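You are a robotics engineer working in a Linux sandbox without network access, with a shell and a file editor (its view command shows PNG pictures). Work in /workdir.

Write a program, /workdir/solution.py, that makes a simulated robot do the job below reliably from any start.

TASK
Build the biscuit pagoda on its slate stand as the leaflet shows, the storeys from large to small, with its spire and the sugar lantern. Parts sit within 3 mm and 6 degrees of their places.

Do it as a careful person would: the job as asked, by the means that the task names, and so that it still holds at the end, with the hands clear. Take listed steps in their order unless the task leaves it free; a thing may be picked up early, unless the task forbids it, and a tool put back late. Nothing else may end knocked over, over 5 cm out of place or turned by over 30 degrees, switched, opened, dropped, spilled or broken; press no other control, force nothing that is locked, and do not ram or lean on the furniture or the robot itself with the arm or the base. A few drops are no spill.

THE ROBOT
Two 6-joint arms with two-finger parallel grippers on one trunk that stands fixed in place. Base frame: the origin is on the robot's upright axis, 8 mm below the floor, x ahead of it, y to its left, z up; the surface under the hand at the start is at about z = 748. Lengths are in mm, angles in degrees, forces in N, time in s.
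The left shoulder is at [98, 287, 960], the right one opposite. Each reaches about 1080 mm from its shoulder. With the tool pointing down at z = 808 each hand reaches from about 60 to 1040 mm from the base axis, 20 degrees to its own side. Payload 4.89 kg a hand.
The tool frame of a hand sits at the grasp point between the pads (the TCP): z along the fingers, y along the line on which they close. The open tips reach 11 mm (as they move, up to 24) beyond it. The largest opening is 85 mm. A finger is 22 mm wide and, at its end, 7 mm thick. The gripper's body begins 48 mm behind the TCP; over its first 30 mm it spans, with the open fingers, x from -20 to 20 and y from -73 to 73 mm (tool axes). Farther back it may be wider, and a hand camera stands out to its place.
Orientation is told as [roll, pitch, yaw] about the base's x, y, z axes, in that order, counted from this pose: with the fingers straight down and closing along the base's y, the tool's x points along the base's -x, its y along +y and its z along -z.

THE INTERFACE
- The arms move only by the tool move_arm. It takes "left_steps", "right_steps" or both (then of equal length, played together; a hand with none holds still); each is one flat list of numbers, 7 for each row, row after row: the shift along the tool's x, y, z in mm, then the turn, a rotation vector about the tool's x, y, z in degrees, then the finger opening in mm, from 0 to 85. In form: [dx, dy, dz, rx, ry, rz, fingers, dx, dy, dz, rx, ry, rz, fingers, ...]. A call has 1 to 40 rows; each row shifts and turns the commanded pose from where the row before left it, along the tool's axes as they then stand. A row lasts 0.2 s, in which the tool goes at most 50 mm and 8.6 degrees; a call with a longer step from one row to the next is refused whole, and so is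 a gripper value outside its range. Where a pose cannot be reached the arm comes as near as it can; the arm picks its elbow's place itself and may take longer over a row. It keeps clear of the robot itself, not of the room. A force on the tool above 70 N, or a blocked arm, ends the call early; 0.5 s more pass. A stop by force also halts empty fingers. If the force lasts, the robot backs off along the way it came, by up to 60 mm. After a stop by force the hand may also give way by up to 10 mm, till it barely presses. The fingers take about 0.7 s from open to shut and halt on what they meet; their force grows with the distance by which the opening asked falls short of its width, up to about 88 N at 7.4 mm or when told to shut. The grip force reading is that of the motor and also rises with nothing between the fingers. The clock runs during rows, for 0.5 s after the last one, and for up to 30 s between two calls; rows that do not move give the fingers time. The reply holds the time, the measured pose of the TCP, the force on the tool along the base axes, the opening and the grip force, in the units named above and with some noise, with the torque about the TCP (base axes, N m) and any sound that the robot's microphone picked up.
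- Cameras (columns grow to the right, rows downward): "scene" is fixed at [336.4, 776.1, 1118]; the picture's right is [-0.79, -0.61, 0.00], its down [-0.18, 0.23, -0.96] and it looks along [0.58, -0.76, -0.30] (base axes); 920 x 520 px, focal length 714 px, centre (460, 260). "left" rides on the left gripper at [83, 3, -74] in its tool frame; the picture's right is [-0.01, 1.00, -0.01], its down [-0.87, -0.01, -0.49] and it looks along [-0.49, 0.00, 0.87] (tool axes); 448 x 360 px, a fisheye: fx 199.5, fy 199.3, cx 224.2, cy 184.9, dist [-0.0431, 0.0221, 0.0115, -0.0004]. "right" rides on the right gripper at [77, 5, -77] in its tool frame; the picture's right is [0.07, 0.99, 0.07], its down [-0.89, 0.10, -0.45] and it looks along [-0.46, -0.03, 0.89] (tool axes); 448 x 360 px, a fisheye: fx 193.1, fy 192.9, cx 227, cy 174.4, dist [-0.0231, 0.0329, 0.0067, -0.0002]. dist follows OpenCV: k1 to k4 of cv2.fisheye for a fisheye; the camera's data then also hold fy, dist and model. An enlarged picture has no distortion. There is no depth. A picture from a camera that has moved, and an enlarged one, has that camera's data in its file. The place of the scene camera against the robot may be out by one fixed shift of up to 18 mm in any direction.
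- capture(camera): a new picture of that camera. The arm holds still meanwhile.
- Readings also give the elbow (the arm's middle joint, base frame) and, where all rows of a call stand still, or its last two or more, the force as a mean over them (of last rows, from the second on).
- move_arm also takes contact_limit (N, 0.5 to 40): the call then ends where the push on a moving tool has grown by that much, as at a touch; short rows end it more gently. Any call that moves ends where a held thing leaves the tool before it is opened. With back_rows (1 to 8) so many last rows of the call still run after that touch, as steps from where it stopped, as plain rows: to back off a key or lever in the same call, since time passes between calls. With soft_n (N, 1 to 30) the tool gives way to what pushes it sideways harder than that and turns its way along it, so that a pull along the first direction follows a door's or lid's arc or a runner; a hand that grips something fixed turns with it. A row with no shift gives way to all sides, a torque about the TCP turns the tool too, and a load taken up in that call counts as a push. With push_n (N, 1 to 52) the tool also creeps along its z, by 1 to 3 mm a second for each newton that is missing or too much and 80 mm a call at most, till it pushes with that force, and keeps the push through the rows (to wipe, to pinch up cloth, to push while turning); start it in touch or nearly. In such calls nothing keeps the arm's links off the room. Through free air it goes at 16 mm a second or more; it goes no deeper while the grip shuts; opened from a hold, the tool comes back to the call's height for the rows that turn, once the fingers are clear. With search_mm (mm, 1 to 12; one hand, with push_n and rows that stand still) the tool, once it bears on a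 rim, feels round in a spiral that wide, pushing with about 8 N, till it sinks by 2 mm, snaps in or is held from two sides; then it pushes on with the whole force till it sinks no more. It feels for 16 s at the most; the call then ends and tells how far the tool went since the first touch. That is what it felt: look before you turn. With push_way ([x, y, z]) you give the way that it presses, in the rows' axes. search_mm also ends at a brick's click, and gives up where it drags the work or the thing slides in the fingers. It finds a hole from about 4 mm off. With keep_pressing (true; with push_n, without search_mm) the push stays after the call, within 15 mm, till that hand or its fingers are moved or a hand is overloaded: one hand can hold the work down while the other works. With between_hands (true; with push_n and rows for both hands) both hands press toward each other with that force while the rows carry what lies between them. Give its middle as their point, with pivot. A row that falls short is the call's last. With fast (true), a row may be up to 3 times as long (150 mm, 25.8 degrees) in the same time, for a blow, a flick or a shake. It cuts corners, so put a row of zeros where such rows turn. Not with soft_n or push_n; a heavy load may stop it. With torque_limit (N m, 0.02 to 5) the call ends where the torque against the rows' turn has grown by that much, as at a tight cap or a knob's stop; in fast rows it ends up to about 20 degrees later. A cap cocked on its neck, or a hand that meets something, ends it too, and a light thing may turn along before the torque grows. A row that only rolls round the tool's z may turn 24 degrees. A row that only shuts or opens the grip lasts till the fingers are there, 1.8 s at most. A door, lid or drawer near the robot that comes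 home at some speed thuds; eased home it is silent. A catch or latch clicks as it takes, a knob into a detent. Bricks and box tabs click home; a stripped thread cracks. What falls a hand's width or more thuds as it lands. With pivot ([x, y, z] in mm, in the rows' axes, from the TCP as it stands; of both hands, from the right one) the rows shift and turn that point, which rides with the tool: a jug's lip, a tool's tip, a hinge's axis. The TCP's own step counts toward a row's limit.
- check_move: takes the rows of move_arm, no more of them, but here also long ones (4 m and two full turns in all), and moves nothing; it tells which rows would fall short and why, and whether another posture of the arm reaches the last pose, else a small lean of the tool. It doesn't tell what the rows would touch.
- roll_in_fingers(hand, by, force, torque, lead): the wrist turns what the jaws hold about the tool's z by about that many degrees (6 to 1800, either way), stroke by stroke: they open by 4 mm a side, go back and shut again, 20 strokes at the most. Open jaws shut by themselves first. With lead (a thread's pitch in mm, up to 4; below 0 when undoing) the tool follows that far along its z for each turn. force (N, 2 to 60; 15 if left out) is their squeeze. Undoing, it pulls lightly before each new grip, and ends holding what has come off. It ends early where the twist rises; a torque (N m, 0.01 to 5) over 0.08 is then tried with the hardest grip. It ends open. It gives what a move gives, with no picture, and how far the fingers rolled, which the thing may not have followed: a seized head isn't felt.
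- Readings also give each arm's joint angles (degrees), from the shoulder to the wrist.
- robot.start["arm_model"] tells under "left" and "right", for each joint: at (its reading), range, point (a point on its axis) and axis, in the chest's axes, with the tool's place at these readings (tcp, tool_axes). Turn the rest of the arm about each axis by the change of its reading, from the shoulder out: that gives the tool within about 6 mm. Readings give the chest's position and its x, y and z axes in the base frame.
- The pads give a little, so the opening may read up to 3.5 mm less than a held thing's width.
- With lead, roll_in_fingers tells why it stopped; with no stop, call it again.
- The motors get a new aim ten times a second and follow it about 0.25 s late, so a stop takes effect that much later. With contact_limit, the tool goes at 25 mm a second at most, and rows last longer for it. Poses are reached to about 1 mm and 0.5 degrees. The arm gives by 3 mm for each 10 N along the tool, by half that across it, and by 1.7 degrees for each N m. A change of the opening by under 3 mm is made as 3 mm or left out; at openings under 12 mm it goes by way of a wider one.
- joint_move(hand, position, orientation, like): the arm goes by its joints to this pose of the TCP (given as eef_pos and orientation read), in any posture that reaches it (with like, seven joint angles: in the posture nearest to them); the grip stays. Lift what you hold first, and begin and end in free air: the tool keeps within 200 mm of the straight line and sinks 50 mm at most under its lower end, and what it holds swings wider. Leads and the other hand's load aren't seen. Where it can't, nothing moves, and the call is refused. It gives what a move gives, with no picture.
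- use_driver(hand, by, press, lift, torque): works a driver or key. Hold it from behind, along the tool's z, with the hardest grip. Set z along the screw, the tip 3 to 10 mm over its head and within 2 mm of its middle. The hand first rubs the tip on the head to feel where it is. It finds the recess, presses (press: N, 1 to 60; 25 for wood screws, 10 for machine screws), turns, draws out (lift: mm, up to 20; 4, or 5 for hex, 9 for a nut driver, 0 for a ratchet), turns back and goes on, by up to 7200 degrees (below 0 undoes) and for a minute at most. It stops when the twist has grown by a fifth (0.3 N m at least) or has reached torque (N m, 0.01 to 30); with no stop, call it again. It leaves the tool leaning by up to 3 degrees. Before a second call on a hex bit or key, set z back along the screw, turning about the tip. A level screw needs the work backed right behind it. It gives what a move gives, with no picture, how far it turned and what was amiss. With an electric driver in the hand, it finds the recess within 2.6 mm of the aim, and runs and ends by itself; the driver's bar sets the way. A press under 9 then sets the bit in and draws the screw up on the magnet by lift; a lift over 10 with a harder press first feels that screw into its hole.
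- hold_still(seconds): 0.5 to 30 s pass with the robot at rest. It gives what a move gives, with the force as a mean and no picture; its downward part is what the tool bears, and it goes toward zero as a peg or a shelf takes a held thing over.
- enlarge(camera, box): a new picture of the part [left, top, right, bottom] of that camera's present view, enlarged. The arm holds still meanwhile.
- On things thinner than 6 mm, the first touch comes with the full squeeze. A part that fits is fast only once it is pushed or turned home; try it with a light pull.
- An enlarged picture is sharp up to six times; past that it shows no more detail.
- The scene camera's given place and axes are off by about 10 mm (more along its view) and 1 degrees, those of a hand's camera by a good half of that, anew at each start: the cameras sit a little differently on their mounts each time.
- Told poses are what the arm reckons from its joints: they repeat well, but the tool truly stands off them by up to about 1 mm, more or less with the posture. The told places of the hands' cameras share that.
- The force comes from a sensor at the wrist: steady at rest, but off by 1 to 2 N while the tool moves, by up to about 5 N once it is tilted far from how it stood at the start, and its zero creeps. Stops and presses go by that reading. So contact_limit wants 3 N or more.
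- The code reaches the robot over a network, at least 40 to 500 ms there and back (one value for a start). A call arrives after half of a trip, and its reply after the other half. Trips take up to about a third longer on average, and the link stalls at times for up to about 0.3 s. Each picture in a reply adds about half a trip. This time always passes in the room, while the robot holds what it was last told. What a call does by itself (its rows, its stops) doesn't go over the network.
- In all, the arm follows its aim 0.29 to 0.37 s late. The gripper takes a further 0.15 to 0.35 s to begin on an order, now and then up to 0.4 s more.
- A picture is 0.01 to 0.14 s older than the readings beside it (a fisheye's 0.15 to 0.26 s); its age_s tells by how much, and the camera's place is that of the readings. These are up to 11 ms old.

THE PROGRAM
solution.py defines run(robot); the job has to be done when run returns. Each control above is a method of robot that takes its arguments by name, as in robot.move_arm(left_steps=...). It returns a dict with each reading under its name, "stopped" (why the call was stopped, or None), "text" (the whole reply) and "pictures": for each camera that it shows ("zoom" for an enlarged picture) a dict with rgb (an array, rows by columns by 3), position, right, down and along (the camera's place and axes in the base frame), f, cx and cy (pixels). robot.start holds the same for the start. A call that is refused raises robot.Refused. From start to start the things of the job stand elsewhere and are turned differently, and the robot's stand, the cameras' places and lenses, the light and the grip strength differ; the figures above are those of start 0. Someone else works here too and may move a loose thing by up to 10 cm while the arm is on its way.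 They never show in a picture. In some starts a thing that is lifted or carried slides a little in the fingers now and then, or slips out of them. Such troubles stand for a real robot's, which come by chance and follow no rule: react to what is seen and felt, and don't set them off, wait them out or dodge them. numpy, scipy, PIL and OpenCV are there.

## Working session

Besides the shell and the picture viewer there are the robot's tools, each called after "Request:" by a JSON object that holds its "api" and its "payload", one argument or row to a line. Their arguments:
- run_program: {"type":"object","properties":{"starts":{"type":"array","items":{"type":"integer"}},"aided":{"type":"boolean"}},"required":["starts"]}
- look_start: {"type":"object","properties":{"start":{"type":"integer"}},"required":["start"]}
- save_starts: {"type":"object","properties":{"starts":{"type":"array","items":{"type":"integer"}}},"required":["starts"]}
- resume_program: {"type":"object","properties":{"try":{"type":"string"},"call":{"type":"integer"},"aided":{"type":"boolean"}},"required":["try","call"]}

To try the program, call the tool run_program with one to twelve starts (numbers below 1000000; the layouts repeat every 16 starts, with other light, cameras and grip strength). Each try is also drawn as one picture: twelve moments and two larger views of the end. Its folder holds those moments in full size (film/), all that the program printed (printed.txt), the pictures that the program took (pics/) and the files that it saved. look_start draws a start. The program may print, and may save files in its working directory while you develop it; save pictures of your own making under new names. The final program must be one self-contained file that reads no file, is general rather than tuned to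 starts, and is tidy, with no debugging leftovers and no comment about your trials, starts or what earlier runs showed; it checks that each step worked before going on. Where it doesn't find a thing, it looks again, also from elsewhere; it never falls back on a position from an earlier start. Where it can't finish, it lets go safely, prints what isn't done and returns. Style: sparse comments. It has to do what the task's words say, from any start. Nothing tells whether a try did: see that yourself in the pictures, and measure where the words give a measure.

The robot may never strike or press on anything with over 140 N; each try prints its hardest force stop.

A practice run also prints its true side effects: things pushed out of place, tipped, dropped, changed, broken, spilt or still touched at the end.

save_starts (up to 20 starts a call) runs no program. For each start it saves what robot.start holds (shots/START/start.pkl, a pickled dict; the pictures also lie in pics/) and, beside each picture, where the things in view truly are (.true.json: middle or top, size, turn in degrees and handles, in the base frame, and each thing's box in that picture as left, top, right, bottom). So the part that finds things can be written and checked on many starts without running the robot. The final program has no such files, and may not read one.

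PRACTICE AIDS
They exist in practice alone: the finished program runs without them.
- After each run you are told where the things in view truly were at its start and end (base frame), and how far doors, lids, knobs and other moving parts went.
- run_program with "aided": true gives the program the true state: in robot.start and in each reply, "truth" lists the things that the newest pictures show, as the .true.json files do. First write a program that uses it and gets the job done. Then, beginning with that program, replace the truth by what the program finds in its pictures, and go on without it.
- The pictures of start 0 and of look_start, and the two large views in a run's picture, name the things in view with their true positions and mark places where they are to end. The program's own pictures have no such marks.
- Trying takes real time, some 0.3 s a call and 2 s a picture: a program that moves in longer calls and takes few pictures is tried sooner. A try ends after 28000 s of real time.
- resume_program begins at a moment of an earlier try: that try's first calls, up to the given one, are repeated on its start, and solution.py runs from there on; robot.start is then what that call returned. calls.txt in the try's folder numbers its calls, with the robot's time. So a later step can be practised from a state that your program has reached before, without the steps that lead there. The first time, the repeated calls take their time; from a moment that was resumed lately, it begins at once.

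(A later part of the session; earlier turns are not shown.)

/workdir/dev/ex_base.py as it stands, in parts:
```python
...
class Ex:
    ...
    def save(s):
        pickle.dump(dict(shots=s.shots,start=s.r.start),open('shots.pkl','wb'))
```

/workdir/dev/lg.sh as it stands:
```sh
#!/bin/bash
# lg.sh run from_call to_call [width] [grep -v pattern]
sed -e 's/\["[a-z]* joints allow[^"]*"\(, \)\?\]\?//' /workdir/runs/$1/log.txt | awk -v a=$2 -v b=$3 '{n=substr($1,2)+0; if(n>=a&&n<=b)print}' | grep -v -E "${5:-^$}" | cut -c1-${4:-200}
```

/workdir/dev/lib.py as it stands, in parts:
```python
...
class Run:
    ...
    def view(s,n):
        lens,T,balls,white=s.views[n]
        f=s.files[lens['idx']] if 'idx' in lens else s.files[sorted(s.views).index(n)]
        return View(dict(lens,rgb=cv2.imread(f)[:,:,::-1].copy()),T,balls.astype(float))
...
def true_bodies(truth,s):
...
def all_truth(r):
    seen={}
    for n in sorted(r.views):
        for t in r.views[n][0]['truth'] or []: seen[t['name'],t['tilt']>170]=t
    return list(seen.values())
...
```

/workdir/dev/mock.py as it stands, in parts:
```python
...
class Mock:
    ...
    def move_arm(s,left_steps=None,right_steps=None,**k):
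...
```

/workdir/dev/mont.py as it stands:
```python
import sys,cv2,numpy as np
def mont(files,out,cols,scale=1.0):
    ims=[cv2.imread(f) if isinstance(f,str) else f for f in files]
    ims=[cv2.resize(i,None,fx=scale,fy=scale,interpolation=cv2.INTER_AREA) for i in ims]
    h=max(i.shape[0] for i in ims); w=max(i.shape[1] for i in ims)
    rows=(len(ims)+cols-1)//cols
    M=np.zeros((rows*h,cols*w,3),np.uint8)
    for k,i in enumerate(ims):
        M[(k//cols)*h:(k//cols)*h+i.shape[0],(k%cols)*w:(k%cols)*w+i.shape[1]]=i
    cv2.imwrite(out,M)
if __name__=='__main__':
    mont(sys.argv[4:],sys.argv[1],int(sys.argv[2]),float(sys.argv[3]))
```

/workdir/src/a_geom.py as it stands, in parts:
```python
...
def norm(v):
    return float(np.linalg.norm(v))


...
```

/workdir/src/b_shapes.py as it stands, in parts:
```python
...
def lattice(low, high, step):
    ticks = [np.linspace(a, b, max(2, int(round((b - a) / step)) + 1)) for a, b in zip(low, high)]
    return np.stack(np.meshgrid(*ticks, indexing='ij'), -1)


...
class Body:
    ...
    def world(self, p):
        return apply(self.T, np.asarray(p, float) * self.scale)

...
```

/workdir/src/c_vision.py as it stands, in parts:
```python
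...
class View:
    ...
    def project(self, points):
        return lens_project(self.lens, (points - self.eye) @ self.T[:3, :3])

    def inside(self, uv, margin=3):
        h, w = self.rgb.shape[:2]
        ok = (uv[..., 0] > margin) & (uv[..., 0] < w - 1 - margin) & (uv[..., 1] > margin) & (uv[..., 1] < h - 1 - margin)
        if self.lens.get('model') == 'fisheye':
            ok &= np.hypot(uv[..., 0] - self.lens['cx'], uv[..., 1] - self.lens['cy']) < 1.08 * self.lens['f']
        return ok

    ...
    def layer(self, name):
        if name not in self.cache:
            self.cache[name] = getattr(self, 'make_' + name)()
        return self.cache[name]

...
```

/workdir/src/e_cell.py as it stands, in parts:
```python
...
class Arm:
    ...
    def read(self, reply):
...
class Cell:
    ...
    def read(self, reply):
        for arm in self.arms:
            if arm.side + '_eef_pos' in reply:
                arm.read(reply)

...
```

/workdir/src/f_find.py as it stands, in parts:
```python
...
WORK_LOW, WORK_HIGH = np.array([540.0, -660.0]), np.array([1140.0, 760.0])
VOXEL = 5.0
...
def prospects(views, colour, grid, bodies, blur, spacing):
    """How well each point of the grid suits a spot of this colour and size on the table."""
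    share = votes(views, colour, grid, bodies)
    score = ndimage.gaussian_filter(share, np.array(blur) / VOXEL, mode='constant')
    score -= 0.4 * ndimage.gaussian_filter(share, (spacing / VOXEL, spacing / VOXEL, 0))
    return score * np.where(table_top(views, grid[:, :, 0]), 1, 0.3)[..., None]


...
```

```bash
cd /workdir && grep -n "STATE" runs/009_start10/log.txt | tr '\n' ' '; dev/lg.sh 009_start10 235 315 200 'look|confirm|> lower' | head -110
```

```text
60:[53 100] STATE 211:[196 422] STATE 241:[213 455] STATE 303:[263 535] STATE 334:[281 570] STATE 420:[351 682] STATE 450:[368 713] STATE 469:[380 736] STATE 489:[393 761] STATE 509:[406 785] STATE 529:[419 809] STATE 549:[432 832] STATE 569:[445 856] STATE 589:[458 878] STATE [235 490] R25 track large wall, slot up [234, 235] q 0.98 [839.12  40.84 806.59] [  -0.1   -0.1 -101.8] moved 0.38 0.22
[235 490] R26 refine [234, 235] large wall, slot up 0.74 0.03; slate stand 0.01 0.00 shifts [0.62 0.03 0.65] [-0.12  0.14  0.4 ]
[235 490] = measure large wall, slot up True [234, 235] q 0.98 0.96 rel [-0.62  0.43  9.48] [ 0.17  0.01 -0.06] hold [ 0.18 -0.14 23.36] [ 179.72    0.12 -179.99]
[236 492]  mv l 1 4 [838.7, 40.0, 830.7] [0.2, 0.0, -101.8] F [-0.4, 0.5, -0.5] w 3.8 6.8 9.3  
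[237 494]  mv l 3  [839.0, 40.1, 829.6] [-0.4, -0.3, -101.8] F [0.1, 0.4, 0.0] w 3.8 6.8 8.4  
[238 495]  mv l 3  [839.3, 41.0, 830.1] [0.2, 0.0, -101.8] F [0.0, 0.1, -0.4] w 3.8 6.8 8.8  
[239 497]  mv l 3  [838.6, 40.0, 830.5] [0.2, 0.0, -101.8] F [0.3, 0.4, -0.2] w 3.8 6.8 8.7  
[240 498]  mv l 3  [838.6, 40.3, 829.5] [-0.3, 0.1, -101.8] F [0.3, 0.1, -0.2] w 3.8 6.8 8.2  
[241 500]  mv l 3  [838.5, 40.4, 829.6] [0.2, -0.1, -101.3] F [-0.1, 0.0, -0.7] w 3.8 6.8 8.9  
[242 501]  mv l 3  [838.5, 40.3, 830.5] [0.2, -0.1, -101.8] F [-0.1, 0.0, -0.6] w 3.8 6.8 8.7  
[242 501] < align [838.88  40.36 821.12] [179.97   0.01  78.26] cpu 2.3
[242 501] > insert left large wall, slot up [838.88  40.36 821.12] [179.97   0.01  78.26]
[244 504]  mv l 3 4 [839.6, 40.6, 827.0] [-0.3, 0.1, -101.9] F [-0.4, 0.3, 0.1] w 3.8 6.8 8.7  
[245 505] < lower True cpu 0.0
[246 506]  mv l 3  [838.5, 39.9, 827.9] [0.2, -0.1, -101.9] F [-0.4, 0.5, -0.5] w 3.8 6.8 8.6  
[247 508]  mv l 3  [839.0, 41.2, 827.0] [0.2, 0.0, -101.8] F [-0.4, 0.3, -0.3] w 3.8 6.8 9.4  
[248 509]  mv l 3  [839.1, 39.7, 827.6] [-0.3, 0.1, -101.9] F [-0.5, 0.3, -0.4] w 3.8 6.8 8.6  
[249 511]  mv l 3  [838.2, 40.2, 827.6] [0.2, -0.1, -101.3] F [-0.1, 0.4, 0.2] w 3.8 6.8 9.4  
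[250 512]  mv l 3  [838.8, 40.9, 827.7] [0.2, -0.1, -101.9] F [-0.4, 0.3, -0.2] w 3.8 6.8 8.6  
[251 514]  mv l 3  [839.7, 40.5, 827.6] [-0.3, 0.1, -101.9] F [-0.5, 0.3, -0.4] w 3.8 6.8 9.2  
[252 516]  mv l 7 4 [838.8, 40.3, 823.6] [0.2, -0.1, -101.9] F [0.0, 0.6, 0.4] w 3.8 6.8 9.3  
[253 517] < lower True cpu 0.0
[254 519]  mv l 5 4 [838.7, 40.2, 821.3] [0.2, 0.0, -101.4] F [0.1, 0.2, 2.4] w 3.8 6.8 8.9  
[255 520] < lower False cpu 0.0
[255 520] < insert True cpu 0.1
[255 520] > let_go left
[256 522]  mv l 3  [838.9, 40.2, 820.1] [0.0, 0.1, -101.4] F [-0.4, 0.2, 0.0] w 20.8 20.4 0.0  
[257 525]  mv l 11 6 [838.7, 40.3, 869.7] [0.0, 0.1, -101.4] F [0.0, 0.3, 0.1] w 20.8 20.4 0.0  
[257 525] < let_go None cpu 0.0
[259 531]  mv l 18  [577.8, 380.5, 1076.6] [0.1, -47.9, -55.3] F [0.5, -1.2, 0.0] w 20.8 20.4 0.0  
[260 533]  mv r 8  [812.2, -55.2, 904.3] [-0.1, -51.1, 75.6] F [1.2, 0.5, 0.3] w 85.0 85.2 0.0  
[263 535] R27 track large wall, slot up [262, 263] q 0.94 [838.74  40.27 798.35] [  -0.03   -0.12 -101.32] moved 0.42 0.10
[263 535] R28 refine [262, 263] large wall, slot up 0.40 0.12; slate stand 0.00 0.01 shifts [0.2  0.19 0.45] [-0.11  0.1  -0.57]
[263 535] = measure large wall, slot up True [262, 263] q 0.94 0.98 rel [0.16 0.05 0.21] [ 0.11 -0.03  0.42] hold [-80.34  21.   504.22] [ 141.38  -30.87 -123.01]
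[263 535] < place None cpu 3.3
[263 535] STATE
[263 535] > fetch large wall, slot down
[263 535] > choose large wall, slot down <generator object wall_grips at 0x7f19225c29b0> ([838.8   40.48 797.86] [ -0.14   0.25 -11.55], [838.8   40.48 797.86] [  0.14  -0.25 168.45]) 64.63
[263 535] < choose (left, Grip([-33.27   0.    22.87] [180.  10. 180.] w6.8 c0.66), [972.69 334.98 788.11] [  0.27  -0.21 -87.66], [838.8   40.48 797.86] [ -0.14   0.25 -11.55]) cpu 0.6
[263 535] > pick large wall, slot down left Grip([-33.27   0.    22.87] [180.  10. 180.] w6.8 c0.66) [972.69 334.98 788.11] [  0.27  -0.21 -87.66]
[263 535] > seize left large wall, slot down Grip([-33.27   0.    22.87] [180.  10. 180.] w6.8 c0.66) [0. 0. 0.] [  0.   0. 180.]
[264 538]  mv l 3  [577.9, 380.3, 1076.5] [0.1, -47.9, -55.3] F [0.6, -1.2, -0.1] w 85.0 84.8 0.1  
[265 542]  mv l 13  [930.4, 333.2, 915.0] [-0.3, -29.7, -5.2] F [-0.4, -0.1, -0.9] w 85.0 84.8 0.1  
[267 543] R29 track large wall, slot down [267] q 0.94 [972.82 334.84 787.87] [-0.29  0.23 92.35] moved 0.31 0.03
[268 546]  mv l 3  [930.3, 333.4, 915.0] [-0.3, -29.8, -5.2] F [-0.4, 0.0, -0.8] w 20.8 20.7 0.0  
[269 550]  mv l 15  [970.6, 377.1, 859.7] [0.6, -10.0, -87.5] F [-0.5, 0.4, 0.0] w 20.8 20.7 0.0  
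[271 551] R30 track large wall, slot down [267, 271] q 0.95 [972.65 334.86 787.85] [ 0.1   0.22 92.34] moved 0.17 0.39
[272 553]  mv l 6 5 [971.5, 373.3, 838.2] [-0.1, -10.1, -87.8] F [-0.5, -0.1, -0.1] w 20.8 20.7 0.1  
[273 557]  mv l 15 5 [971.4, 368.8, 810.3] [-0.4, -10.6, -87.7] F [-0.3, 0.2, 0.2] w 20.8 20.7 0.0  
[274 559]  mv l 3  [971.8, 367.3, 810.0] [-0.1, -10.1, -87.8] F [-0.7, -0.2, 0.1] w 20.8 20.7 0.1  
[275 560]  mv l 3  [970.9, 368.0, 811.1] [-0.1, -10.2, -87.8] F [-0.3, -0.1, 0.2] w 20.8 20.7 0.0  
[276 562]  mv l 3  [971.3, 368.8, 809.9] [-0.1, -10.1, -87.3] F [-0.1, -0.1, 0.0] w 20.8 20.7 0.0  
[277 563]  mv l 3  [971.0, 368.3, 810.5] [0.2, -10.3, -87.7] F [-0.5, 0.2, 1.0] w 20.8 20.7 0.1  
[278 564]  mv l 3  [971.7, 368.2, 811.5] [0.1, -10.3, -87.7] F [-0.1, 0.1, 0.5] w 20.8 20.7 0.0  
[279 566]  mv l 3  [971.8, 368.2, 810.7] [-0.3, -10.1, -87.6] F [-0.3, -0.3, 0.5] w 20.8 20.7 0.1  
[280 568]  mv l 3  [971.8, 368.2, 810.6] [-0.3, -10.1, -87.6] F [-0.3, -0.4, 0.3] w 3.8 6.8 7.7  
[280 568] < seize None cpu 0.6
[281 570]  mv l 7 15 [971.7, 368.1, 829.7] [-0.3, -10.0, -87.6] F [-0.4, 0.5, -0.7] w 3.8 6.8 7.9  
[281 570] < pick None cpu 0.6
[281 570] < fetch None cpu 1.3
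[281 570] STATE
[281 570] > place left
[281 570] > watch_stand right
[282 573]  mv r 12  [576.9, -245.1, 1083.8] [0.1, -47.8, 55.0] F [1.2, 0.5, 0.6] w 85.0 85.2 0.0  
[284 575] R31 track slate stand [284] q 0.95 [838.33  40.31 775.71] [  -0.24   -0.18 -101.94] moved 1.65 0.19
[284 575] < watch_stand None cpu 0.2
[285 581]  mv l 23  [806.1, 47.8, 887.3] [-0.5, -9.7, -11.6] F [-0.5, 0.7, -0.8] w 3.8 6.8 8.0  
[285 581] > align left large wall, slot down
[287 585]  mv r 10  [730.7, -68.2, 962.8] [-0.4, -51.3, 45.7] F [0.4, 0.2, 0.7] w 85.0 85.2 0.1  
[290 590]  mv r 13  [863.3, -55.5, 936.8] [0.4, -50.9, 105.3] F [1.4, 1.1, 0.1] w 85.0 85.2 0.1  
[293 592] R32 track large wall, slot down [289, 292, 293] q 0.95 [837.51  40.82 864.  ] [ -0.43   0.54 -11.68] moved 0.99 0.40
[293 592] R33 refine [289, 292, 293] large wall, slot down 0.78 0.25; large wall, slot up 0.17 0.15; slate stand 0.02 0.01 shifts [0.07 0.19 0.44] [0.75 0.04 0.78] [-0.27  0.12  0.33]
[293 592] = measure large wall, slot down True [289, 292, 293] q 0.93 0.98 0.90 rel [-1.21  0.33 66.69] [-0.08  0.23 -0.18] hold [-28.41   0.25  27.73] [-179.73  -10.17 -179.99]
[294 595]  mv l 5 4 [807.7, 46.6, 875.2] [-0.5, -9.7, -11.7] F [0.2, 0.5, -0.1] w 3.8 6.8 8.0  
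[295 596]  mv l 3  [806.6, 47.6, 875.2] [-0.7, -10.1, -11.0] F [-0.1, 0.3, 0.0] w 3.8 6.8 7.7  
[296 598]  mv l 3  [805.9, 46.7, 874.7] [0.0, -9.8, -11.7] F [-0.1, 0.3, -0.5] w 3.8 6.8 7.7  
[297 599]  mv l 3  [806.9, 46.2, 875.1] [-0.7, -10.1, -11.5] F [-0.1, 0.3, -0.1] w 3.8 6.8 7.6  
[298 600]  mv l 3  [806.6, 47.4, 875.0] [-0.5, -9.6, -11.6] F [-0.5, 0.0, -0.2] w 3.8 6.8 7.9  
[299 602]  mv l 3  [806.5, 47.4, 875.0] [-0.2, -10.3, -11.6] F [0.0, -0.1, -0.4] w 3.8 6.8 7.8  
[300 603]  mv l 3  [806.9, 46.5, 874.7] [-0.5, -9.6, -11.6] F [-0.2, 0.1, 0.1] w 3.8 6.8 8.1  
[303 605] R34 track large wall, slot down [302, 303] q 0.90 [838.2  39.8 851.4] [ -0.47   0.58 -11.57] moved 1.05 0.28
[303 605] R35 refine [302, 303] large wall, slot down 1.21 0.09; large wall, slot up 0.04 0.10; slate stand 0.02 0.01 shifts [ 0.77 -0.25  0.98] [ 0.01 -0.17  0.35]
[303 605] = measure large wall, slot down True [302, 303] q 0.94 0.98 0.93 rel [ 0.06 -0.99 54.46] [-0.34  0.37  0.1 ] hold [-28.56  -0.16  27.62] [-179.97  -10.2   179.8 ]
[304 607]  mv l 1 4 [807.4, 47.2, 874.7] [-0.2, -10.2, -11.6] F [-0.2, 0.1, -0.3] w 3.8 6.8 8.0  
[305 608]  mv l 3  [806.8, 47.8, 874.9] [-0.2, -10.2, -11.6] F [-0.6, -0.3, -0.8] w 3.8 6.8 8.1  
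[306 610]  mv l 3  [806.0, 46.8, 874.7] [0.0, -9.7, -11.6] F [-0.5, 0.6, -0.5] w 3.8 6.8 8.5  
[307 611]  mv l 3  [806.6, 47.7, 874.6] [0.0, -9.7, -12.1] F [-0.1, -0.1, -0.7] w 3.8 6.8 8.1  
[308 612]  mv l 3  [806.5, 47.7, 874.5] [-0.2, -10.3, -11.6] F [-0.5, 0.0, -0.3] w 3.8 6.8 8.1  
[309 614]  mv l 3  [806.7, 46.4, 874.8] [-0.1, -9.9, -12.0] F [-0.7, 0.0, -0.6] w 3.8 6.8 8.4  
[310 615]  mv l 3  [806.5, 47.9, 875.0] [-0.1, -9.9, -12.0] F [-0.2, 0.0, -0.1] w 3.8 6.8 8.4  
[310 615] < align [806.64  47.34 820.13] [-179.84    9.97  168.24] cpu 1.8
[310 615] > insert left large wall, slot down [806.64  47.34 820.13] [-179.84    9.97  168.24]
[312 618]  mv l 2 4 [807.4, 47.4, 872.5] [-0.1, -9.9, -11.5] F [-0.3, 0.3, 0.1] w 3.8 6.8 8.4  
[313 619] < lower True cpu 0.0
[314 620]  mv l 3  [806.1, 47.2, 872.2] [-0.5, -10.1, -11.7] F [-0.5, 0.3, -0.5] w 3.8 6.8 7.8  
[315 622]  mv l 3  [806.1, 47.2, 872.2] [-0.5, -10.1, -11.7] F [-0.6, 0.4, -0.7] w 3.8 6.8 7.8  
```

```bash
cd /workdir && cat > dev/ex3.py <<'E'
import numpy as np, pickle
def run(robot):
    def mv(rows): return robot.move_arm(left_steps=[float(x) for r in rows for x in r])
    def still(w,n=3): return mv([[0]*6+[w]]*n)
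    for w in (6,5.5,5,4.5,4,3.6,3,2,1,0,5,4):
        still(20.7); a=still(w); b=still(w,8)
        print(w,a['left_width'],a['left_finger_force'],b['left_width'],b['left_finger_force'],b['left_ft_force'])
    still(20.7); mv([[0,0,-10,0,0,0,20.7]]*10)
    for w in (5,3,2,1,0):
        still(20.7); b=still(w,8); print('empty',w,b['left_width'],b['left_finger_force'])
    still(20.7)
    out=[]
    for ax in range(6):
        for s in (1,-1):
            for i in range(16):
                r=[0]*6+[20.7]; r[ax]=s*(0.2 if ax<3 else 0.1)
                a=mv([r,[0]*6+[20.7],[0]*6+[20.7]]); out.append(r[:6]+list(a['left_eef_pos'])+list(a['left_orientation'])+list(a['left_joint angles']))
    np.save('q.npy',np.array(out))
E
cp dev/ex3.py solution.py
```

```text
(no output)
```

Request:
{"api": "resume_program", "payload": {
  "try": "009_start10",
  "call": 279
}}

```text
start 10: the program ran to its end; ended at 955 s after 241 calls; force stops 0; side effects: none; picture: runs/010_start10/film.png
truly, at the start (base frame, mm): slate pagoda stand middle [834.0, 17.0, 766.0], turned -102.0 degrees; large wall biscuit middle [973.0, 335.0, 788.0], turned -88.0 degrees; large chocolate roof middle [950.0, -196.0, 767.0], turned 84.0 degrees; large wall biscuit middle [792.0, 201.0, 788.0], turned -88.0 degrees; middle wall biscuit middle [885.0, 205.0, 788.0], turned -88.0 degrees; small wall biscuit middle [978.0, 208.0, 788.0], turned -88.0 degrees; middle chocolate roof middle [958.0, -351.0, 767.0], turned -9.0 degrees; small wall biscuit middle [880.0, 332.0, 788.0], turned -88.0 degrees; small chocolate roof middle [796.0, -176.0, 767.0], turned 157.0 degrees; middle wall biscuit middle [787.0, 328.0, 788.0], turned -88.0 degrees; gilded chocolate spire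 middle [743.0, -420.0, 793.0], turned -118.0 degrees; sugar lantern middle [723.0, -310.0, 787.0], turned -128.0 degrees; ornament holder middle [803.0, -332.0, 762.0], turned -90.0 degrees; white prep board middle [879.0, 5.0, 748.0], turned -90.0 degrees
truly, at the end (base frame, mm): slate pagoda stand middle [834.0, 17.0, 766.0], turned -102.0 degrees; large wall biscuit middle [973.0, 335.0, 788.0], turned -88.0 degrees; large chocolate roof middle [950.0, -196.0, 767.0], turned 84.0 degrees; large wall biscuit middle [839.0, 40.0, 798.0], turned -101.0 degrees; middle wall biscuit middle [885.0, 205.0, 788.0], turned -88.0 degrees; small wall biscuit middle [978.0, 208.0, 788.0], turned -88.0 degrees; middle chocolate roof middle [958.0, -351.0, 767.0], turned -9.0 degrees; small wall biscuit middle [880.0, 332.0, 788.0], turned -88.0 degrees; small chocolate roof middle [796.0, -176.0, 767.0], turned 157.0 degrees; middle wall biscuit middle [787.0, 328.0, 788.0], turned -88.0 degrees; gilded chocolate spire middle [743.0, -420.0, 793.0], turned -118.0 degrees; sugar lantern middle [723.0, -310.0, 787.0], turned -128.0 degrees; white prep board middle [879.0, 5.0, 748.0], turned -90.0 degrees; biscuit holder middle [883.0, 268.0, 761.0], turned 92.0 degrees; ornament holder middle [803.0, -332.0, 762.0], turned -90.0 degrees; leaflet middle [1159.0, -32.0, 875.0], turned -91.0 degrees
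6 6.8 2.3 6.8 2.3 [-0.3, -0.1, 0.3]
5.5 6.8 4.4 6.8 3.7 [-0.2, 0.2, 0.6]
5 6.8 4.9 6.8 5.2 [-0.2, 0.1, 0.7]
4.5 6.8 5.0 6.8 4.7 [-0.3, 0.1, 0.7]
4 6.0 30.4 6.0 29.6 [-0.1, 0.0, 0.5]
3.6 6.5 7.3 6.5 7.4 [-0.3, 0.3, 0.8]
3 6.0 13.2 6.0 13.2 [0.0, -0.1, 0.6]
2 6.0 13.1 6.0 13.3 [-0.3, 0.2, 0.7]
1 6.0 33.3 6.0 33.7 [0.0, 0.0, 0.6]
0 6.0 32.7 6.0 33.2 [-0.2, 0.1, 0.6]
5 6.0 33.1 6.0 33.0 [0.1, 0.1, 0.7]
4 6.0 6.3 6.0 6.0 [-0.3, 0.0, 0.7]
empty 5 6.0 0.0
empty 3 2.0 0.1
empty 2 2.0 0.1
empty 1 0.0 27.5
empty 0 0.0 27.9
```

```bash
cd /workdir && python - <<'E'
import numpy as np
np.set_printoptions(precision=2,suppress=True,linewidth=200,threshold=99999)
q=np.load('runs/010_start10/q.npy')
c=np.cumsum(q[:,:6],0)
last=None
for i in range(len(q)):
    v=q[i,6:12]
    if last is None or np.abs(v-last).max()>0.15: print(i//32,'%.1f'%c[i,i//32],v-q[0,6:12]); last=v
print(q[0,6:])
E
```

```text
0 0.2 [0. 0. 0. 0. 0. 0.]
0 0.6 [ 0.1  0.8  0.  -0.1  0.   0. ]
0 1.4 [0.4 1.9 0.1 0.  0.  0. ]
0 1.8 [-0.1  2.3  0.1 -0.1  0.   0.1]
0 2.0 [ 0.   2.1  0.1 -0.1  0.   0. ]
0 2.6 [ 0.5  2.7 -0.1  0.   0.   0. ]
0 3.0 [-0.3  3.5  0.1 -0.1  0.   0. ]
0 2.2 [ 0.   2.6 -0.1 -0.1  0.   0. ]
0 1.4 [0.1 1.6 0.3 0.  0.  0. ]
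0 0.6 [-0.4  0.8  0.2 -0.1  0.   0. ]
0 0.0 [0.1 0.4 0.4 0.  0.  0. ]
1 1.6 [0.6 0.3 0.5 0.1 0.  0. ]
1 2.4 [1.5 0.5 0.4 0.2 0.  0. ]
1 0.6 [1.  0.7 0.3 0.1 0.  0. ]
2 0.8 [ 0.7  0.3 -0.6  0.1  0.   0. ]
2 1.6 [ 0.8  0.2 -1.7  0.1  0.   0. ]
2 2.8 [ 1.   0.2 -2.6  0.1  0.   0. ]
2 2.2 [ 0.7  0.1 -1.5  0.1  0.   0. ]
2 1.2 [ 0.7  0.  -0.5  0.1  0.   0. ]
2 0.2 [0.7 0.2 0.5 0.1 0.  0. ]
3 0.2 [-0.1  0.7  0.4  0.1  0.   0. ]
3 0.3 [-0.1  0.6  0.2  0.1  0.   0. ]
3 0.5 [-0.6  0.3  0.   0.1  0.   0. ]
3 0.7 [-1.6  0.  -0.2 -0.5 -0.1  0.2]
3 1.2 [-2.5  0.5 -0.1 -0.6 -0.1  0.2]
3 1.5 [-2.7  0.   0.  -0.7 -0.1  0.2]
3 1.6 [-3.6  0.4  0.  -0.7 -0.1  0.2]
3 1.4 [-2.5  0.  -0.3 -0.6 -0.1  0.2]
3 1.1 [-2.2  0.8 -0.2 -0.6 -0.1  0.2]
3 1.0 [-1.6  0.2 -0.3 -0.5 -0.1  0.2]
3 0.6 [-1.8  0.4 -0.1  0.  -0.1  0.1]
3 0.5 [-1.7  0.4 -0.5  0.  -0.1  0.1]
3 0.0 [-2.3  0.2 -0.4  0.5  0.   0. ]
4 0.4 [-2.4  0.1 -0.6  0.4  0.4  0. ]
4 0.8 [-2.2  0.  -0.3  0.7  0.8 -0.1]
4 1.1 [-2.1  0.  -0.4  0.3  1.1  0. ]
4 1.4 [-2.2 -0.1 -0.2  0.6  1.5 -0.1]
4 1.1 [-2.1  0.  -0.4  0.3  1.1  0. ]
4 0.7 [-2.2  0.  -0.3  0.7  0.8 -0.1]
4 0.5 [-2.2  0.1 -0.4  0.4  0.4  0. ]
5 0.4 [-2.3  0.1 -0.5  0.5  0.  -0.4]
5 0.8 [-2.2  0.1 -0.5  0.5  0.  -0.9]
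5 1.3 [-2.2  0.1 -0.5  0.5  0.  -1.4]
5 1.0 [-2.3  0.2 -0.4  0.5  0.  -0.9]
5 0.5 [-2.3  0.1 -0.4  0.5  0.  -0.4]
5 0.0 [-2.3  0.1 -0.4  0.5  0.   0.1]
[968.7 383.8 897.9   0.  -10.3 -87.6  -8.9  76.8   0.    1.2  76.8  79.8 -96.6]
```

```bash
cd /workdir && cat > dev/ex3.py <<'E'
import numpy as np, pickle
def run(robot):
    def mv(rows): return robot.move_arm(left_steps=[float(x) for r in rows for x in r])
    Z=[0]*6+[85]
    mv([[-23,-30,18,0,0,0,85]]*10+[Z]*3)
    out=[]
    def step(r):
        a=mv([list(r)+[85],Z,Z]); out.append(list(r)+list(a['left_eef_pos'])+list(a['left_orientation'])+list(a['left_joint angles']))
    for ax in range(6):
        for s in (1,-1):
            for i in range(24):
                r=[0]*6; r[ax]=s*(0.15 if ax<3 else 0.07); step(r)
    np.save('q.npy',np.array(out))
E
cp dev/ex3.py solution.py
```

```text
(no output)
```

Request:
{"api": "run_program", "payload": {
  "starts": [10],
  "aided": true
}}

```text
start 10: the program ran to its end; ended at 423 s after 289 calls; force stops 0; side effects: none; picture: runs/011_start10/film.png
truly, at the start (base frame, mm): slate pagoda stand middle [834.0, 17.0, 766.0], turned -102.0 degrees; large wall biscuit middle [973.0, 335.0, 788.0], turned -88.0 degrees; large chocolate roof middle [950.0, -196.0, 767.0], turned 84.0 degrees; large wall biscuit middle [792.0, 201.0, 788.0], turned -88.0 degrees; middle wall biscuit middle [885.0, 205.0, 788.0], turned -88.0 degrees; small wall biscuit middle [978.0, 208.0, 788.0], turned -88.0 degrees; middle chocolate roof middle [958.0, -351.0, 767.0], turned -9.0 degrees; small wall biscuit middle [880.0, 332.0, 788.0], turned -88.0 degrees; small chocolate roof middle [796.0, -176.0, 767.0], turned 157.0 degrees; middle wall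 biscuit middle [787.0, 328.0, 788.0], turned -88.0 degrees; gilded chocolate spire middle [743.0, -420.0, 793.0], turned -118.0 degrees; sugar lantern middle [723.0, -310.0, 787.0], turned -128.0 degrees; ornament holder middle [803.0, -332.0, 762.0], turned -90.0 degrees; white prep board middle [879.0, 5.0, 748.0], turned -90.0 degrees
truly, at the end (base frame, mm): slate pagoda stand middle [834.0, 17.0, 766.0], turned -102.0 degrees; large wall biscuit middle [973.0, 335.0, 788.0], turned -88.0 degrees; large chocolate roof middle [950.0, -196.0, 767.0], turned 84.0 degrees; large wall biscuit middle [792.0, 201.0, 788.0], turned -88.0 degrees; middle wall biscuit middle [885.0, 205.0, 788.0], turned -88.0 degrees; small wall biscuit middle [978.0, 208.0, 788.0], turned -88.0 degrees; middle chocolate roof middle [958.0, -351.0, 767.0], turned -9.0 degrees; small wall biscuit middle [880.0, 332.0, 788.0], turned -88.0 degrees; small chocolate roof middle [796.0, -176.0, 767.0], turned 157.0 degrees; middle wall biscuit middle [787.0, 328.0, 788.0], turned -88.0 degrees; gilded chocolate spire middle [743.0, -420.0, 793.0], turned -118.0 degrees; sugar lantern middle [723.0, -310.0, 787.0], turned -128.0 degrees; white prep board middle [879.0, 5.0, 748.0], turned -90.0 degrees; ornament holder middle [803.0, -332.0, 762.0], turned -90.0 degrees; biscuit holder middle [883.0, 268.0, 761.0], turned 92.0 degrees; leaflet middle [1159.0, -32.0, 875.0], turned -91.0 degrees
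```

```bash
cd /workdir && python - <<'E'
import numpy as np
np.set_printoptions(precision=2,suppress=True,linewidth=200,threshold=99999)
q=np.load('runs/011_start10/q.npy')
c=np.cumsum(q[:,:6],0)
last=None
for i in range(len(q)):
    v=q[i,6:12]
    if last is None or np.abs(v-last).max()>0.15: print(i//48,'%.2f'%c[i,i//48],v); last=v
print(q[0,6:])
E
```

```text
0 0.15 [749.3 -90.2 917.7   0.    0.    0. ]
0 1.95 [748.4 -89.8 917.6   0.    0.    0. ]
0 2.55 [748.2 -90.3 917.6   0.    0.    0. ]
0 3.60 [747.7 -90.1 917.5   0.    0.    0. ]
0 3.45 [747.3 -89.8 917.7   0.    0.    0. ]
0 3.15 [748.1 -90.4 917.7   0.    0.    0. ]
0 1.35 [748.9 -90.9 917.5   0.    0.    0. ]
0 0.75 [749.4 -90.1 917.7   0.    0.    0. ]
1 1.20 [749.6 -89.7 917.6   0.    0.    0. ]
1 2.10 [750.5 -88.9 917.6   0.    0.    0. ]
1 3.00 [749.4 -88.5 917.8   0.    0.    0. ]
1 2.25 [750.  -88.8 917.7   0.    0.    0. ]
1 1.50 [749.5 -89.7 917.9   0.    0.    0. ]
1 0.30 [750.3 -90.3 917.8   0.    0.    0. ]
2 0.75 [750.2 -90.  916.7   0.    0.    0. ]
2 2.25 [750.1 -90.3 915.7   0.    0.    0. ]
2 1.80 [750.3 -90.3 916.8   0.    0.    0. ]
2 0.30 [750.3 -90.3 918.2   0.    0.    0. ]
3 0.42 [750.3 -90.2 918.2  -0.5   0.3   0. ]
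3 0.63 [750.2 -90.1 918.2  -0.7  -0.2   0. ]
3 0.98 [750.3 -90.  918.2  -1.1   0.1   0. ]
3 1.54 [750.1 -90.  917.7  -1.6   0.    0. ]
3 1.12 [750.1 -90.1 917.7  -1.1  -0.2   0. ]
3 0.84 [750.2 -90.1 917.8  -0.9   0.2   0. ]
3 0.56 [750.  -90.5 917.9  -0.5  -0.1   0. ]
3 0.00 [750.  -90.5 917.9  -0.1   0.    0. ]
4 0.42 [750.1 -90.6 917.9   0.2   0.4   0. ]
4 0.70 [750.1 -90.5 918.   -0.2   0.7   0. ]
4 0.98 [750.2 -90.6 917.9   0.1   1.1   0. ]
4 1.54 [749.8 -90.2 918.4   0.    1.5   0. ]
4 1.61 [749.9 -90.2 918.2   0.    1.5   0. ]
4 1.05 [749.8 -90.1 918.3  -0.3   1.1   0. ]
4 0.91 [749.6 -90.3 917.9   0.1   0.8   0. ]
4 0.49 [749.5 -90.2 918.   -0.1   0.4   0. ]
5 0.35 [749.6 -90.2 917.9  -0.1   0.   -0.3]
5 0.70 [749.6 -90.3 917.9  -0.1  -0.1  -0.8]
5 1.19 [749.5 -90.3 918.   -0.1  -0.1  -1.3]
5 1.68 [749.5 -90.3 918.   -0.1  -0.1  -1.8]
5 1.54 [749.5 -90.3 918.   -0.1  -0.1  -1.3]
5 0.98 [749.5 -90.3 918.   -0.1  -0.1  -0.8]
5 0.49 [749.5 -90.4 918.   -0.1  -0.1  -0.3]
5 0.00 [749.5 -90.4 918.   -0.1  -0.1   0.2]
[749.3 -90.2 917.7   0.    0.    0.   27.5  57.    0.   37.7  94.7  90.   27.5]
```

```bash
cd /workdir && dev/lg.sh 009_start0 50 585 150 | grep -E "> examine|> search" | cut -c1-60 | tr '\n' ' ' | sed 's/> examine//g; s/(sugar lantern)//g; s/  */ /g'; cat > /tmp/t.py <<'E'
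exec(open('/workdir/dev/lib.py').read())
r=Run('009_start0'); calls=[c for c in sorted(r.views) if r.views[c][0].get('model')=='fisheye' and 50<c<100]; print(calls)
ims=[]
for c in calls[:7]:
    v=r.view(c); u=v.project(np.array([821,-284,801.])).astype(int)
    if not v.inside(u): continue
    cr=lambda a: cv2.resize(cv2.getRectSubPix(a,(60,60),tuple(map(float,u))),None,fx=3,fy=3,interpolation=cv2.INTER_NEAREST)
    red,ye,br=v.layer('chroma'); print(c,u,red[u[1],u[0]],ye[u[1],u[0]],br[u[1],u[0]])
    ims.append(np.vstack([cr(v.rgb[:,:,::-1].copy()),cr((np.dstack([v.layer('gold'),v.layer('amber'),v.layer('open')*.3])*255).astype(np.uint8))]))
cv2.imwrite('/tmp/a.png',np.hstack(ims))
E
python /tmp/t.py
```

```text
[53 101] > search (large wall, slot up, large wall, slot dow [97 173] [735. -55. 764.35] (large roof, middl [107 199] [900. -65. 764.35] (large roof, midd [116 222] [ 890. -210. 764.35] (middle roof) [125 244] [745. 345. 784.35] (large wall, slot [134 267] [775. 465. 784.35] (large wall, slot [143 290] [920. 300. 784.35] (large wall, slot [152 314] [830. 320. 789.35] (large wall, slot [161 336] [860. 435. 784.35] (large wall, slot [170 359] [945. 405. 789.35] (large wall, slot [179 381] [ 650. -165. 769.35] (sugar lantern [188 405] [1075. 175. 789.35] (sugar lantern [194 417] [1085. 175. 814.35] (sugar lantern [200 436] [1075. 20. 794.35] (sugar lantern [206 453] [1060. 165. 804.35] (sugar lantern [212 471] [560. 330. 759.35] [218 489] [565. 350. 769.35] [224 506] [560. 235. 759.35] [230 524] [575. 365. 784.35] [236 541] [1060. 290. 784.35] (sugar lantern [242 559] [555. 305. 754.35] [248 579] [1095. 185. 789.35] (sugar lantern [254 598] [565. 255. 769.35] [260 615] [580. 385. 794.35] [311 710] [920. 300. 784.35] (large wall, slot [320 732] [950. 415. 784.35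] (large wall, slot [329 752] [565. 430. 774.35] [335 764] [560. 285. 814.35] [341 780] [555. 170. 809.35] [347 797] [560. 315. 809.35] [353 813] [560. 345. 809.35] [359 830] [565. 405. 774.35] [365 846] [1070. 175. 789.35] (sugar lantern [371 865] [580. 445. 784.35] [377 883] [560. 235. 809.35] [383 901] [565. 370. 809.35] [389 920] [565. 360. 774.35] [395 938] [565. 260. 814.35] [401 956] [610. 475. 804.35] [407 974] [555. 210. 799.35] [457 1068] [915. 290. 789.35] (large wall, slo [466 1090] [830. 315. 789.35] (large wall, slo [475 1112] [775. 465. 784.35] (large wall, slo [484 1132] [940. 400. 794.35] (large wall, slo [493 1153] [ 655. -165. 764.35] (sugar lanter [502 1174] [1080. 175. 804.35] (sugar lanter [508 1185] [1060. 170. 794.35] (sugar lanter [514 1202] [1075. 20. 794.35] (sugar lanter [520 1220] [1105. 180. 804.35] (sugar lanter [526 1238] [1080. 165. 784.35] (sugar lanter [532 1255] [1060. 170. 819.35] (sugar lanter [538 1272] [1040. 165. 809.35] (sugar lanter [544 1288] [1060. 290. 784.35] (sugar lanter [550 1305] [ 850. -240. 774.35] (sugar lanter [556 1320] [1110. 180. 779.35] (sugar lanter [562 1337] [1095. 20. 779.35] (sugar lanter [568 1353] [1050. -435. 814.35] (sugar lanter [574 1370] [1125. 15. 759.35] (sugar lanter [57, 60, 63, 66, 69, 72, 75, 79, 82, 85, 88, 91, 94, 97]
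57 [93 92] -0.03337288 -0.039885998 0.27814484
60 [199 190] -0.003395319 -0.036988974 0.16525841
63 [319 100] -0.00036239624 -0.030189991 0.17313766
66 [251 189] 0.33038187 0.43571472 0.24085045
69 [254 187] 0.40383363 0.56483126 0.17150545
72 [209 184] 0.28789186 0.28832197 0.034397125
75 [165 182] 0.2933805 0.30833745 -0.0793972
```

View /tmp/a.png

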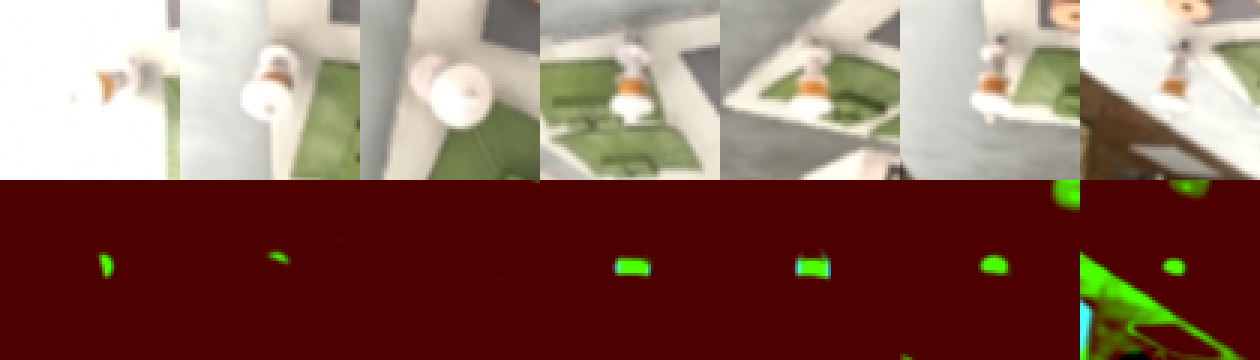

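```bash
cd /workdir && ls runs; cat > dev/t7.py <<'E'
exec(open('/workdir/dev/lib.py').read())
def score_fn(views,grid,bodies,board):
    a=prospects(views,'amber',grid,bodies,(4,4,4),22); g=prospects(views,'gold',grid,bodies,(4,4,4),22)
    return a,g
for d in sys.argv[1:]:
    r=Run(d); tr=all_truth(r)
    calls=[c for c in sorted(r.views) if r.views[c][0].get('model')=='fisheye' and 50<c<110][:14]
    st=next(t for t in tr if 'slate' in t['name']); s=st['size'][0]/210
    seen={}
    for n in sorted(r.views,reverse=True):
        for t in r.views[n][0]['truth'] or []: seen[t['name'],t['tilt']>170]=t
    B=true_bodies(seen.values(),s); board=next(b for b in B if 'slate' in b.name).world((0,0,-24))[2]
    K=[b for b in B if not isinstance(b.shape,Ornament)]; O=[b for b in B if isinstance(b.shape,Ornament)]
    views=[r.view(c) for c in calls]
    grid=lattice((*WORK_LOW,board-10),(*WORK_HIGH,board+60),VOXEL)
    for v in views: v.cache['gold']=v.layer('amber')
    sc=prospects(views,'gold',grid,K,(4,4,4),22)
    for v in views: del v.cache['gold']
    g=prospects(views,'gold',grid,K,(4,4,4),22)
    out=[]
    for i in range(16):
        k=np.unravel_index(sc.argmax(),sc.shape); p=grid[k]
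        lab=''.join(o.name.split()[-1][0].upper() for o in O if norm(o.middle-p)<38) or ('w' if any(isinstance(b.shape,Wall) and norm(b.middle-p)<60 for b in K) else '')
        out.append('%s(%d,%d,%d)%.2f/%.2f'%(lab,p[0],p[1],p[2]-board,sc[k],g[k])); sc=sc*(np.linalg.norm(grid-p,axis=-1)>22)
    print(d,' '.join(out),flush=True)
E
OMP_NUM_THREADS=1 python dev/t7.py 009_start0 009_start10 $(cd runs; ls -d 008*)
```

```text
002_start0
004_start0
005_start0
006_start13
006_start8
007_start1
007_start11
007_start14
007_start2
007_start3
007_start7
008_start18
008_start24
008_start29
008_start30
009_start0
009_start10
010_start10
011_start10
009_start0 S(655,-165,5)0.72/0.63 S(650,-165,30)0.66/0.29 (755,-165,10)0.54/0.00 S(650,-165,55)0.53/0.29 (755,-230,10)0.49/0.00 L(820,-280,35)0.46/0.01 (830,-470,10)0.41/0.01 (830,-480,50)0.38/-0.00 (845,-480,-5)0.36/0.00 (880,-470,5)0.36/0.01 w(850,430,10)0.36/-0.00 w(860,465,5)0.36/-0.00 (965,-470,-5)0.35/-0.00 w(755,355,-5)0.35/-0.00 w(775,490,5)0.35/-0.00 (855,-470,15)0.34/0.00
009_start10 S(745,-420,15)0.76/0.72 S(745,-420,40)0.68/0.53 (800,-365,10)0.66/-0.00 (805,-295,5)0.63/-0.00 L(725,-310,35)0.51/0.30 (1080,-615,0)0.46/-0.00 (1025,-620,0)0.45/-0.00 (1055,-620,25)0.43/-0.00 (1035,-615,45)0.42/-0.00 (865,-615,15)0.41/0.01 (820,-370,0)0.41/-0.00 (1005,-620,10)0.41/-0.00 (790,-305,20)0.40/-0.00 (980,-615,0)0.40/0.00 (1110,-620,55)0.39/-0.00 (890,-615,5)0.38/-0.00
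008_start18 (780,-270,5)0.73/0.00 (770,-335,10)0.72/0.01 S(645,-335,0)0.69/0.68 S(615,-325,-5)0.58/0.53 w(835,215,10)0.44/-0.00 w(805,230,10)0.43/-0.00 L(780,-470,25)0.43/0.30 w(840,310,10)0.41/-0.00 w(980,250,5)0.40/0.00 w(910,390,-5)0.40/-0.00 w(875,390,10)0.40/-0.00 (790,-340,0)0.40/0.00 (770,-265,25)0.40/0.01 w(870,300,5)0.39/-0.00 w(915,180,10)0.38/-0.00 w(935,170,10)0.37/-0.00
008_start24 (760,-355,10)0.72/0.01 (765,-290,10)0.69/0.00 S(625,-280,0)0.68/0.68 S(585,-280,-5)0.62/0.60 w(800,355,5)0.51/0.00 w(940,175,5)0.51/-0.00 w(850,205,5)0.49/0.00 w(760,245,10)0.49/0.00 w(810,395,10)0.49/0.00 (780,-355,0)0.47/0.00 w(770,270,5)0.47/0.00 w(780,250,-5)0.47/0.00 w(890,325,5)0.45/-0.00 L(765,-270,20)0.45/-0.00 w(820,375,-5)0.45/0.00 L(770,-220,25)0.45/0.40
008_start29 S(745,-250,15)0.73/0.74 S(750,-250,40)0.70/0.71 (805,-275,10)0.66/0.17 (800,-210,10)0.64/0.18 L(1050,-250,35)0.52/0.19 (820,-210,0)0.41/0.08 (825,-275,0)0.41/0.09 w(775,265,5)0.40/0.00 (795,-290,25)0.37/0.13 w(770,290,5)0.36/0.00 (785,-520,20)0.34/0.02 w(820,435,5)0.34/-0.00 S(770,-250,30)0.33/0.15 (850,-520,50)0.32/0.01 (950,-505,45)0.32/0.03 w(860,300,0)0.32/0.00
008_start30 (780,-265,5)0.76/0.16 (785,-335,5)0.74/0.22 SL(650,-240,0)0.65/0.57 (770,-325,20)0.59/0.15 S(625,-245,-5)0.55/0.47 SL(655,-260,10)0.54/0.37 w(770,385,5)0.51/0.00 w(745,295,5)0.50/0.00 w(780,425,5)0.49/0.00 w(785,400,-5)0.49/0.00 w(740,270,5)0.48/0.00 w(760,280,-5)0.46/0.00 w(855,360,5)0.45/0.00 w(865,400,5)0.44/0.00 w(910,225,10)0.44/0.00 w(825,240,5)0.43/0.01
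```

```bash
cd /workdir && dev/lg.sh 009_start10 351 394 220 'look|confirm|> lower|watch' | head -60
```

```text
[351 682] R36 track large wall, slot down [350, 351] q 0.93 [838.96  40.39 797.99] [ -0.1    0.13 -11.64] moved 0.39 0.31
[351 682] R37 refine [350, 351] large wall, slot down 0.35 0.18; large wall, slot up 0.25 0.26; slate stand 0.01 0.01 shifts [ 0.26 -0.61  0.35] [-0.11  0.08 -0.71]
[351 682] = measure large wall, slot down True [350, 351] q 0.93 0.91 0.89 rel [ 0.32 -0.18 -0.03] [-0.1  -0.11  0.  ] hold [-77.54  20.88 505.3 ] [-142.52  -32.87  125.01]
[351 682] < place None cpu 3.1
[351 682] STATE
[351 682] > fetch large roof
[351 682] > choose large roof <generator object roof_grips at 0x7f1922120700> ([839.    40.31 818.2 ] [  -0.22   -0.17 -101.69], [839.    40.31 818.2 ] [ -0.17   0.22 -11.69], [839.    40.31 818.2 ] [ 0.22  0.17 78.31], 
[351 682] < choose (right, Grip([-2.35  0.   39.61] [180.  12. 180.] w48.7 c0.24), [ 949.01 -196.32  754.13] [-0.1  -0.04 -6.26], [839.    40.31 818.2 ] [ -0.17   0.22 -11.69]) cpu 0.1
[351 682] > pick large roof right Grip([-2.35  0.   39.61] [180.  12. 180.] w48.7 c0.24) [ 949.01 -196.32  754.13] [-0.1  -0.04 -6.26]
[351 682] > seize right large roof Grip([-2.35  0.   39.61] [180.  12. 180.] w48.7 c0.24) [0. 0. 0.] [  0.   0. -90.]
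[352 686]  mv r 11  [906.3, -205.3, 902.2] [-0.2, -29.6, 14.4] F [-0.9, 0.7, 0.1] w 85.0 85.2 0.1  
[354 688] R38 track large roof [354] q 0.85 [ 948.81 -196.07  754.01] [-0.03 -0.07 83.78] moved 0.34 0.18
[355 690]  mv r 3  [906.1, -205.3, 902.1] [-0.2, -29.7, 13.9] F [-1.1, 0.1, -0.1] w 62.7 63.2 0.1  
[356 692]  mv r 7  [936.0, -194.8, 841.8] [0.1, -12.2, -6.0] F [-1.0, 0.7, 0.8] w 62.7 63.2 0.0  
[358 694] R39 track large roof [354, 358] q 0.82 [ 948.78 -195.98  753.98] [-0.   -0.05 83.8 ] moved 0.10 0.04
[359 696]  mv r 6 5 [941.1, -196.7, 820.6] [0.1, -12.2, -6.0] F [-1.0, 0.6, 0.3] w 62.7 63.2 0.1  
[360 700]  mv r 15 5 [947.0, -195.8, 792.4] [0.2, -11.8, -6.3] F [-0.9, 0.0, 0.4] w 62.7 63.2 0.1  
[361 701]  mv r 3  [947.0, -195.8, 793.6] [0.2, -11.9, -6.3] F [-0.7, -0.4, 0.6] w 62.7 63.2 0.1  
[362 703]  mv r 3  [946.3, -196.6, 792.6] [-0.5, -12.1, -6.2] F [-1.2, 0.5, 0.1] w 62.7 63.2 0.0  
[363 704]  mv r 3  [946.6, -196.5, 793.5] [0.2, -11.9, -6.3] F [-0.4, 0.4, 0.1] w 62.7 63.2 0.1  
[364 706]  mv r 3  [946.5, -196.6, 792.6] [0.2, -11.9, -6.3] F [-0.8, 0.5, 0.7] w 62.7 63.2 0.1  
[365 707]  mv r 3  [947.0, -195.4, 793.5] [0.0, -12.3, -5.8] F [-1.0, -0.4, 0.3] w 62.7 63.2 0.0  
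[366 709]  mv r 3  [947.3, -196.9, 792.5] [0.2, -11.9, -6.4] F [-0.8, 0.6, -0.1] w 62.7 63.2 0.0  
[367 711]  mv r 3  [947.3, -196.9, 792.6] [0.2, -11.9, -6.4] F [-1.0, 0.3, 0.0] w 42.7 48.5 20.6  
[367 711] < seize None cpu 0.5
[368 713]  mv r 7 15 [947.4, -197.1, 813.1] [0.2, -11.9, -6.4] F [-1.0, 0.4, -1.6] w 42.7 48.5 20.2  
[368 713] < pick None cpu 0.6
[368 713] < fetch None cpu 0.6
[368 713] STATE
[368 713] > place right
[370 714] R40 track slate stand [370] q 0.98 [838.7   40.23 777.7 ] [  -0.12   -0.23 -101.79] moved 0.52 0.12
[371 719]  mv r 17  [836.8, 39.9, 874.9] [0.1, -11.8, -11.6] F [0.0, 1.1, -1.9] w 42.7 48.5 20.6  
[371 719] > align right large roof
[373 724]  mv l 14  [604.8, 80.8, 945.8] [0.3, -60.7, -11.1] F [0.8, -0.3, -1.0] w 20.8 21.2 0.0  
[376 732]  mv l 22  [865.3, 207.6, 929.6] [0.2, -60.8, -101.2] F [0.3, -1.3, 1.1] w 20.8 21.2 0.1  
[379 733] R41 track large roof [375, 378, 379] q 0.73 [839.11  40.24 836.  ] [ -0.71   0.25 -11.89] moved 0.22 0.39
[379 733] R42 refine [375, 378, 379] large roof 0.35 0.14; large wall, slot up 0.08 0.23; large wall, slot down 0.15 0.17; slate stand 0.01 0.01 shifts [0.06 0.04 0.1 ] [ 0.15  0.16 -0.3 ] [ 0.28 -0.38  0.09]
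[379 733] = measure large roof False [375, 378, 379] q 0.70 0.37 0.64 rel [ 0.26 -0.42 17.66] [-0.59 -0.1  -0.16] hold [ 6.01  0.06 38.72] [179.43 -11.82 179.97]
[379 733] R43 track large roof [375, 378, 379] q 0.72 [839.15  40.1  835.99] [ -0.76   0.23 -12.02] moved 0.22 0.15
[379 733] R44 refine [375, 378, 379] large roof 0.22 0.15; large wall, slot up 0.03 0.12; large wall, slot down 0.06 0.06; slate stand 0.01 0.01 shifts [0.06 0.06 0.11] [ 0.14  0.12 -0.28] [ 0.28 -0.39  0.1 ]
[379 733] = measure large roof False [375, 378, 379] q 0.71 0.37 0.65 rel [ 0.22 -0.46 17.65] [-0.59 -0.09 -0.16] hold [ 6.01  0.05 38.7 ] [179.44 -11.82 179.97]
[380 736] STATE
[380 736] > place right
[381 740]  mv l 13  [576.3, 380.2, 1075.7] [0.1, -48.3, -55.1] F [0.5, -1.4, -0.4] w 20.8 21.2 0.0  
[383 741] R45 track slate stand [383] q 0.90 [838.91  40.21 777.76] [  -0.11   -0.2  -101.69] moved 0.64 0.13
[384 743]  mv r 4  [837.7, 39.8, 876.2] [-0.2, -11.7, -11.9] F [-0.2, 0.6, -1.5] w 42.7 48.5 20.4  
[384 743] > align right large roof
[386 749]  mv l 14  [605.6, 79.9, 948.4] [0.4, -61.0, -11.2] F [0.1, -0.1, -1.3] w 20.8 21.2 0.1  
[389 756]  mv l 22  [865.7, 206.6, 928.5] [-0.6, -61.3, -100.7] F [0.4, -0.6, 1.3] w 20.8 21.2 0.0  
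[392 757] R46 track large roof [388, 391, 392] q 0.71 [839.42  40.09 837.38] [ -0.55   0.09 -11.9 ] moved 0.45 0.26
[392 757] R47 refine [388, 391, 392] large roof 0.28 0.05; large wall, slot up 0.03 0.05; large wall, slot down 0.05 0.14; slate stand 0.00 0.01 shifts [ 0.02 -0.04  0.09] [-0.06  0.39 -0.32] [ 0.28 -0.35  0.03]
[392 757] = measure large roof False [388, 391, 392] q 0.70 0.41 0.55 rel [ 0.46 -0.43 18.92] [-0.43 -0.12 -0.17] hold [ 5.95  0.23 39.02] [179.6  -11.79 179.96]
[392 757] R48 track large roof [388, 391, 392] q 0.71 [839.46  40.09 837.36] [ -0.57   0.14 -11.94] moved 0.25 0.07
[392 757] R49 refine [388, 391, 392] large roof 0.23 0.09; large wall, slot up 0.01 0.02; large wall, slot down 0.01 0.04; slate stand 0.00 0.01 shifts [ 0.04 -0.04  0.1 ] [-0.05  0.38 -0.31] [ 0.24 -0.34  0.04]
[392 757] = measure large roof False [388, 391, 392] q 0.69 0.40 0.55 rel [ 0.42 -0.42 18.92] [-0.43 -0.13 -0.16] hold [ 5.98  0.23 39.  ] [179.6  -11.77 179.94]
[393 761] STATE
[393 761] > place right
[394 764]  mv l 13  [576.4, 380.1, 1075.6] [0.4, -48.0, -55.1] F [0.7, -1.1, -0.7] w 20.8 21.2 0.1  
```

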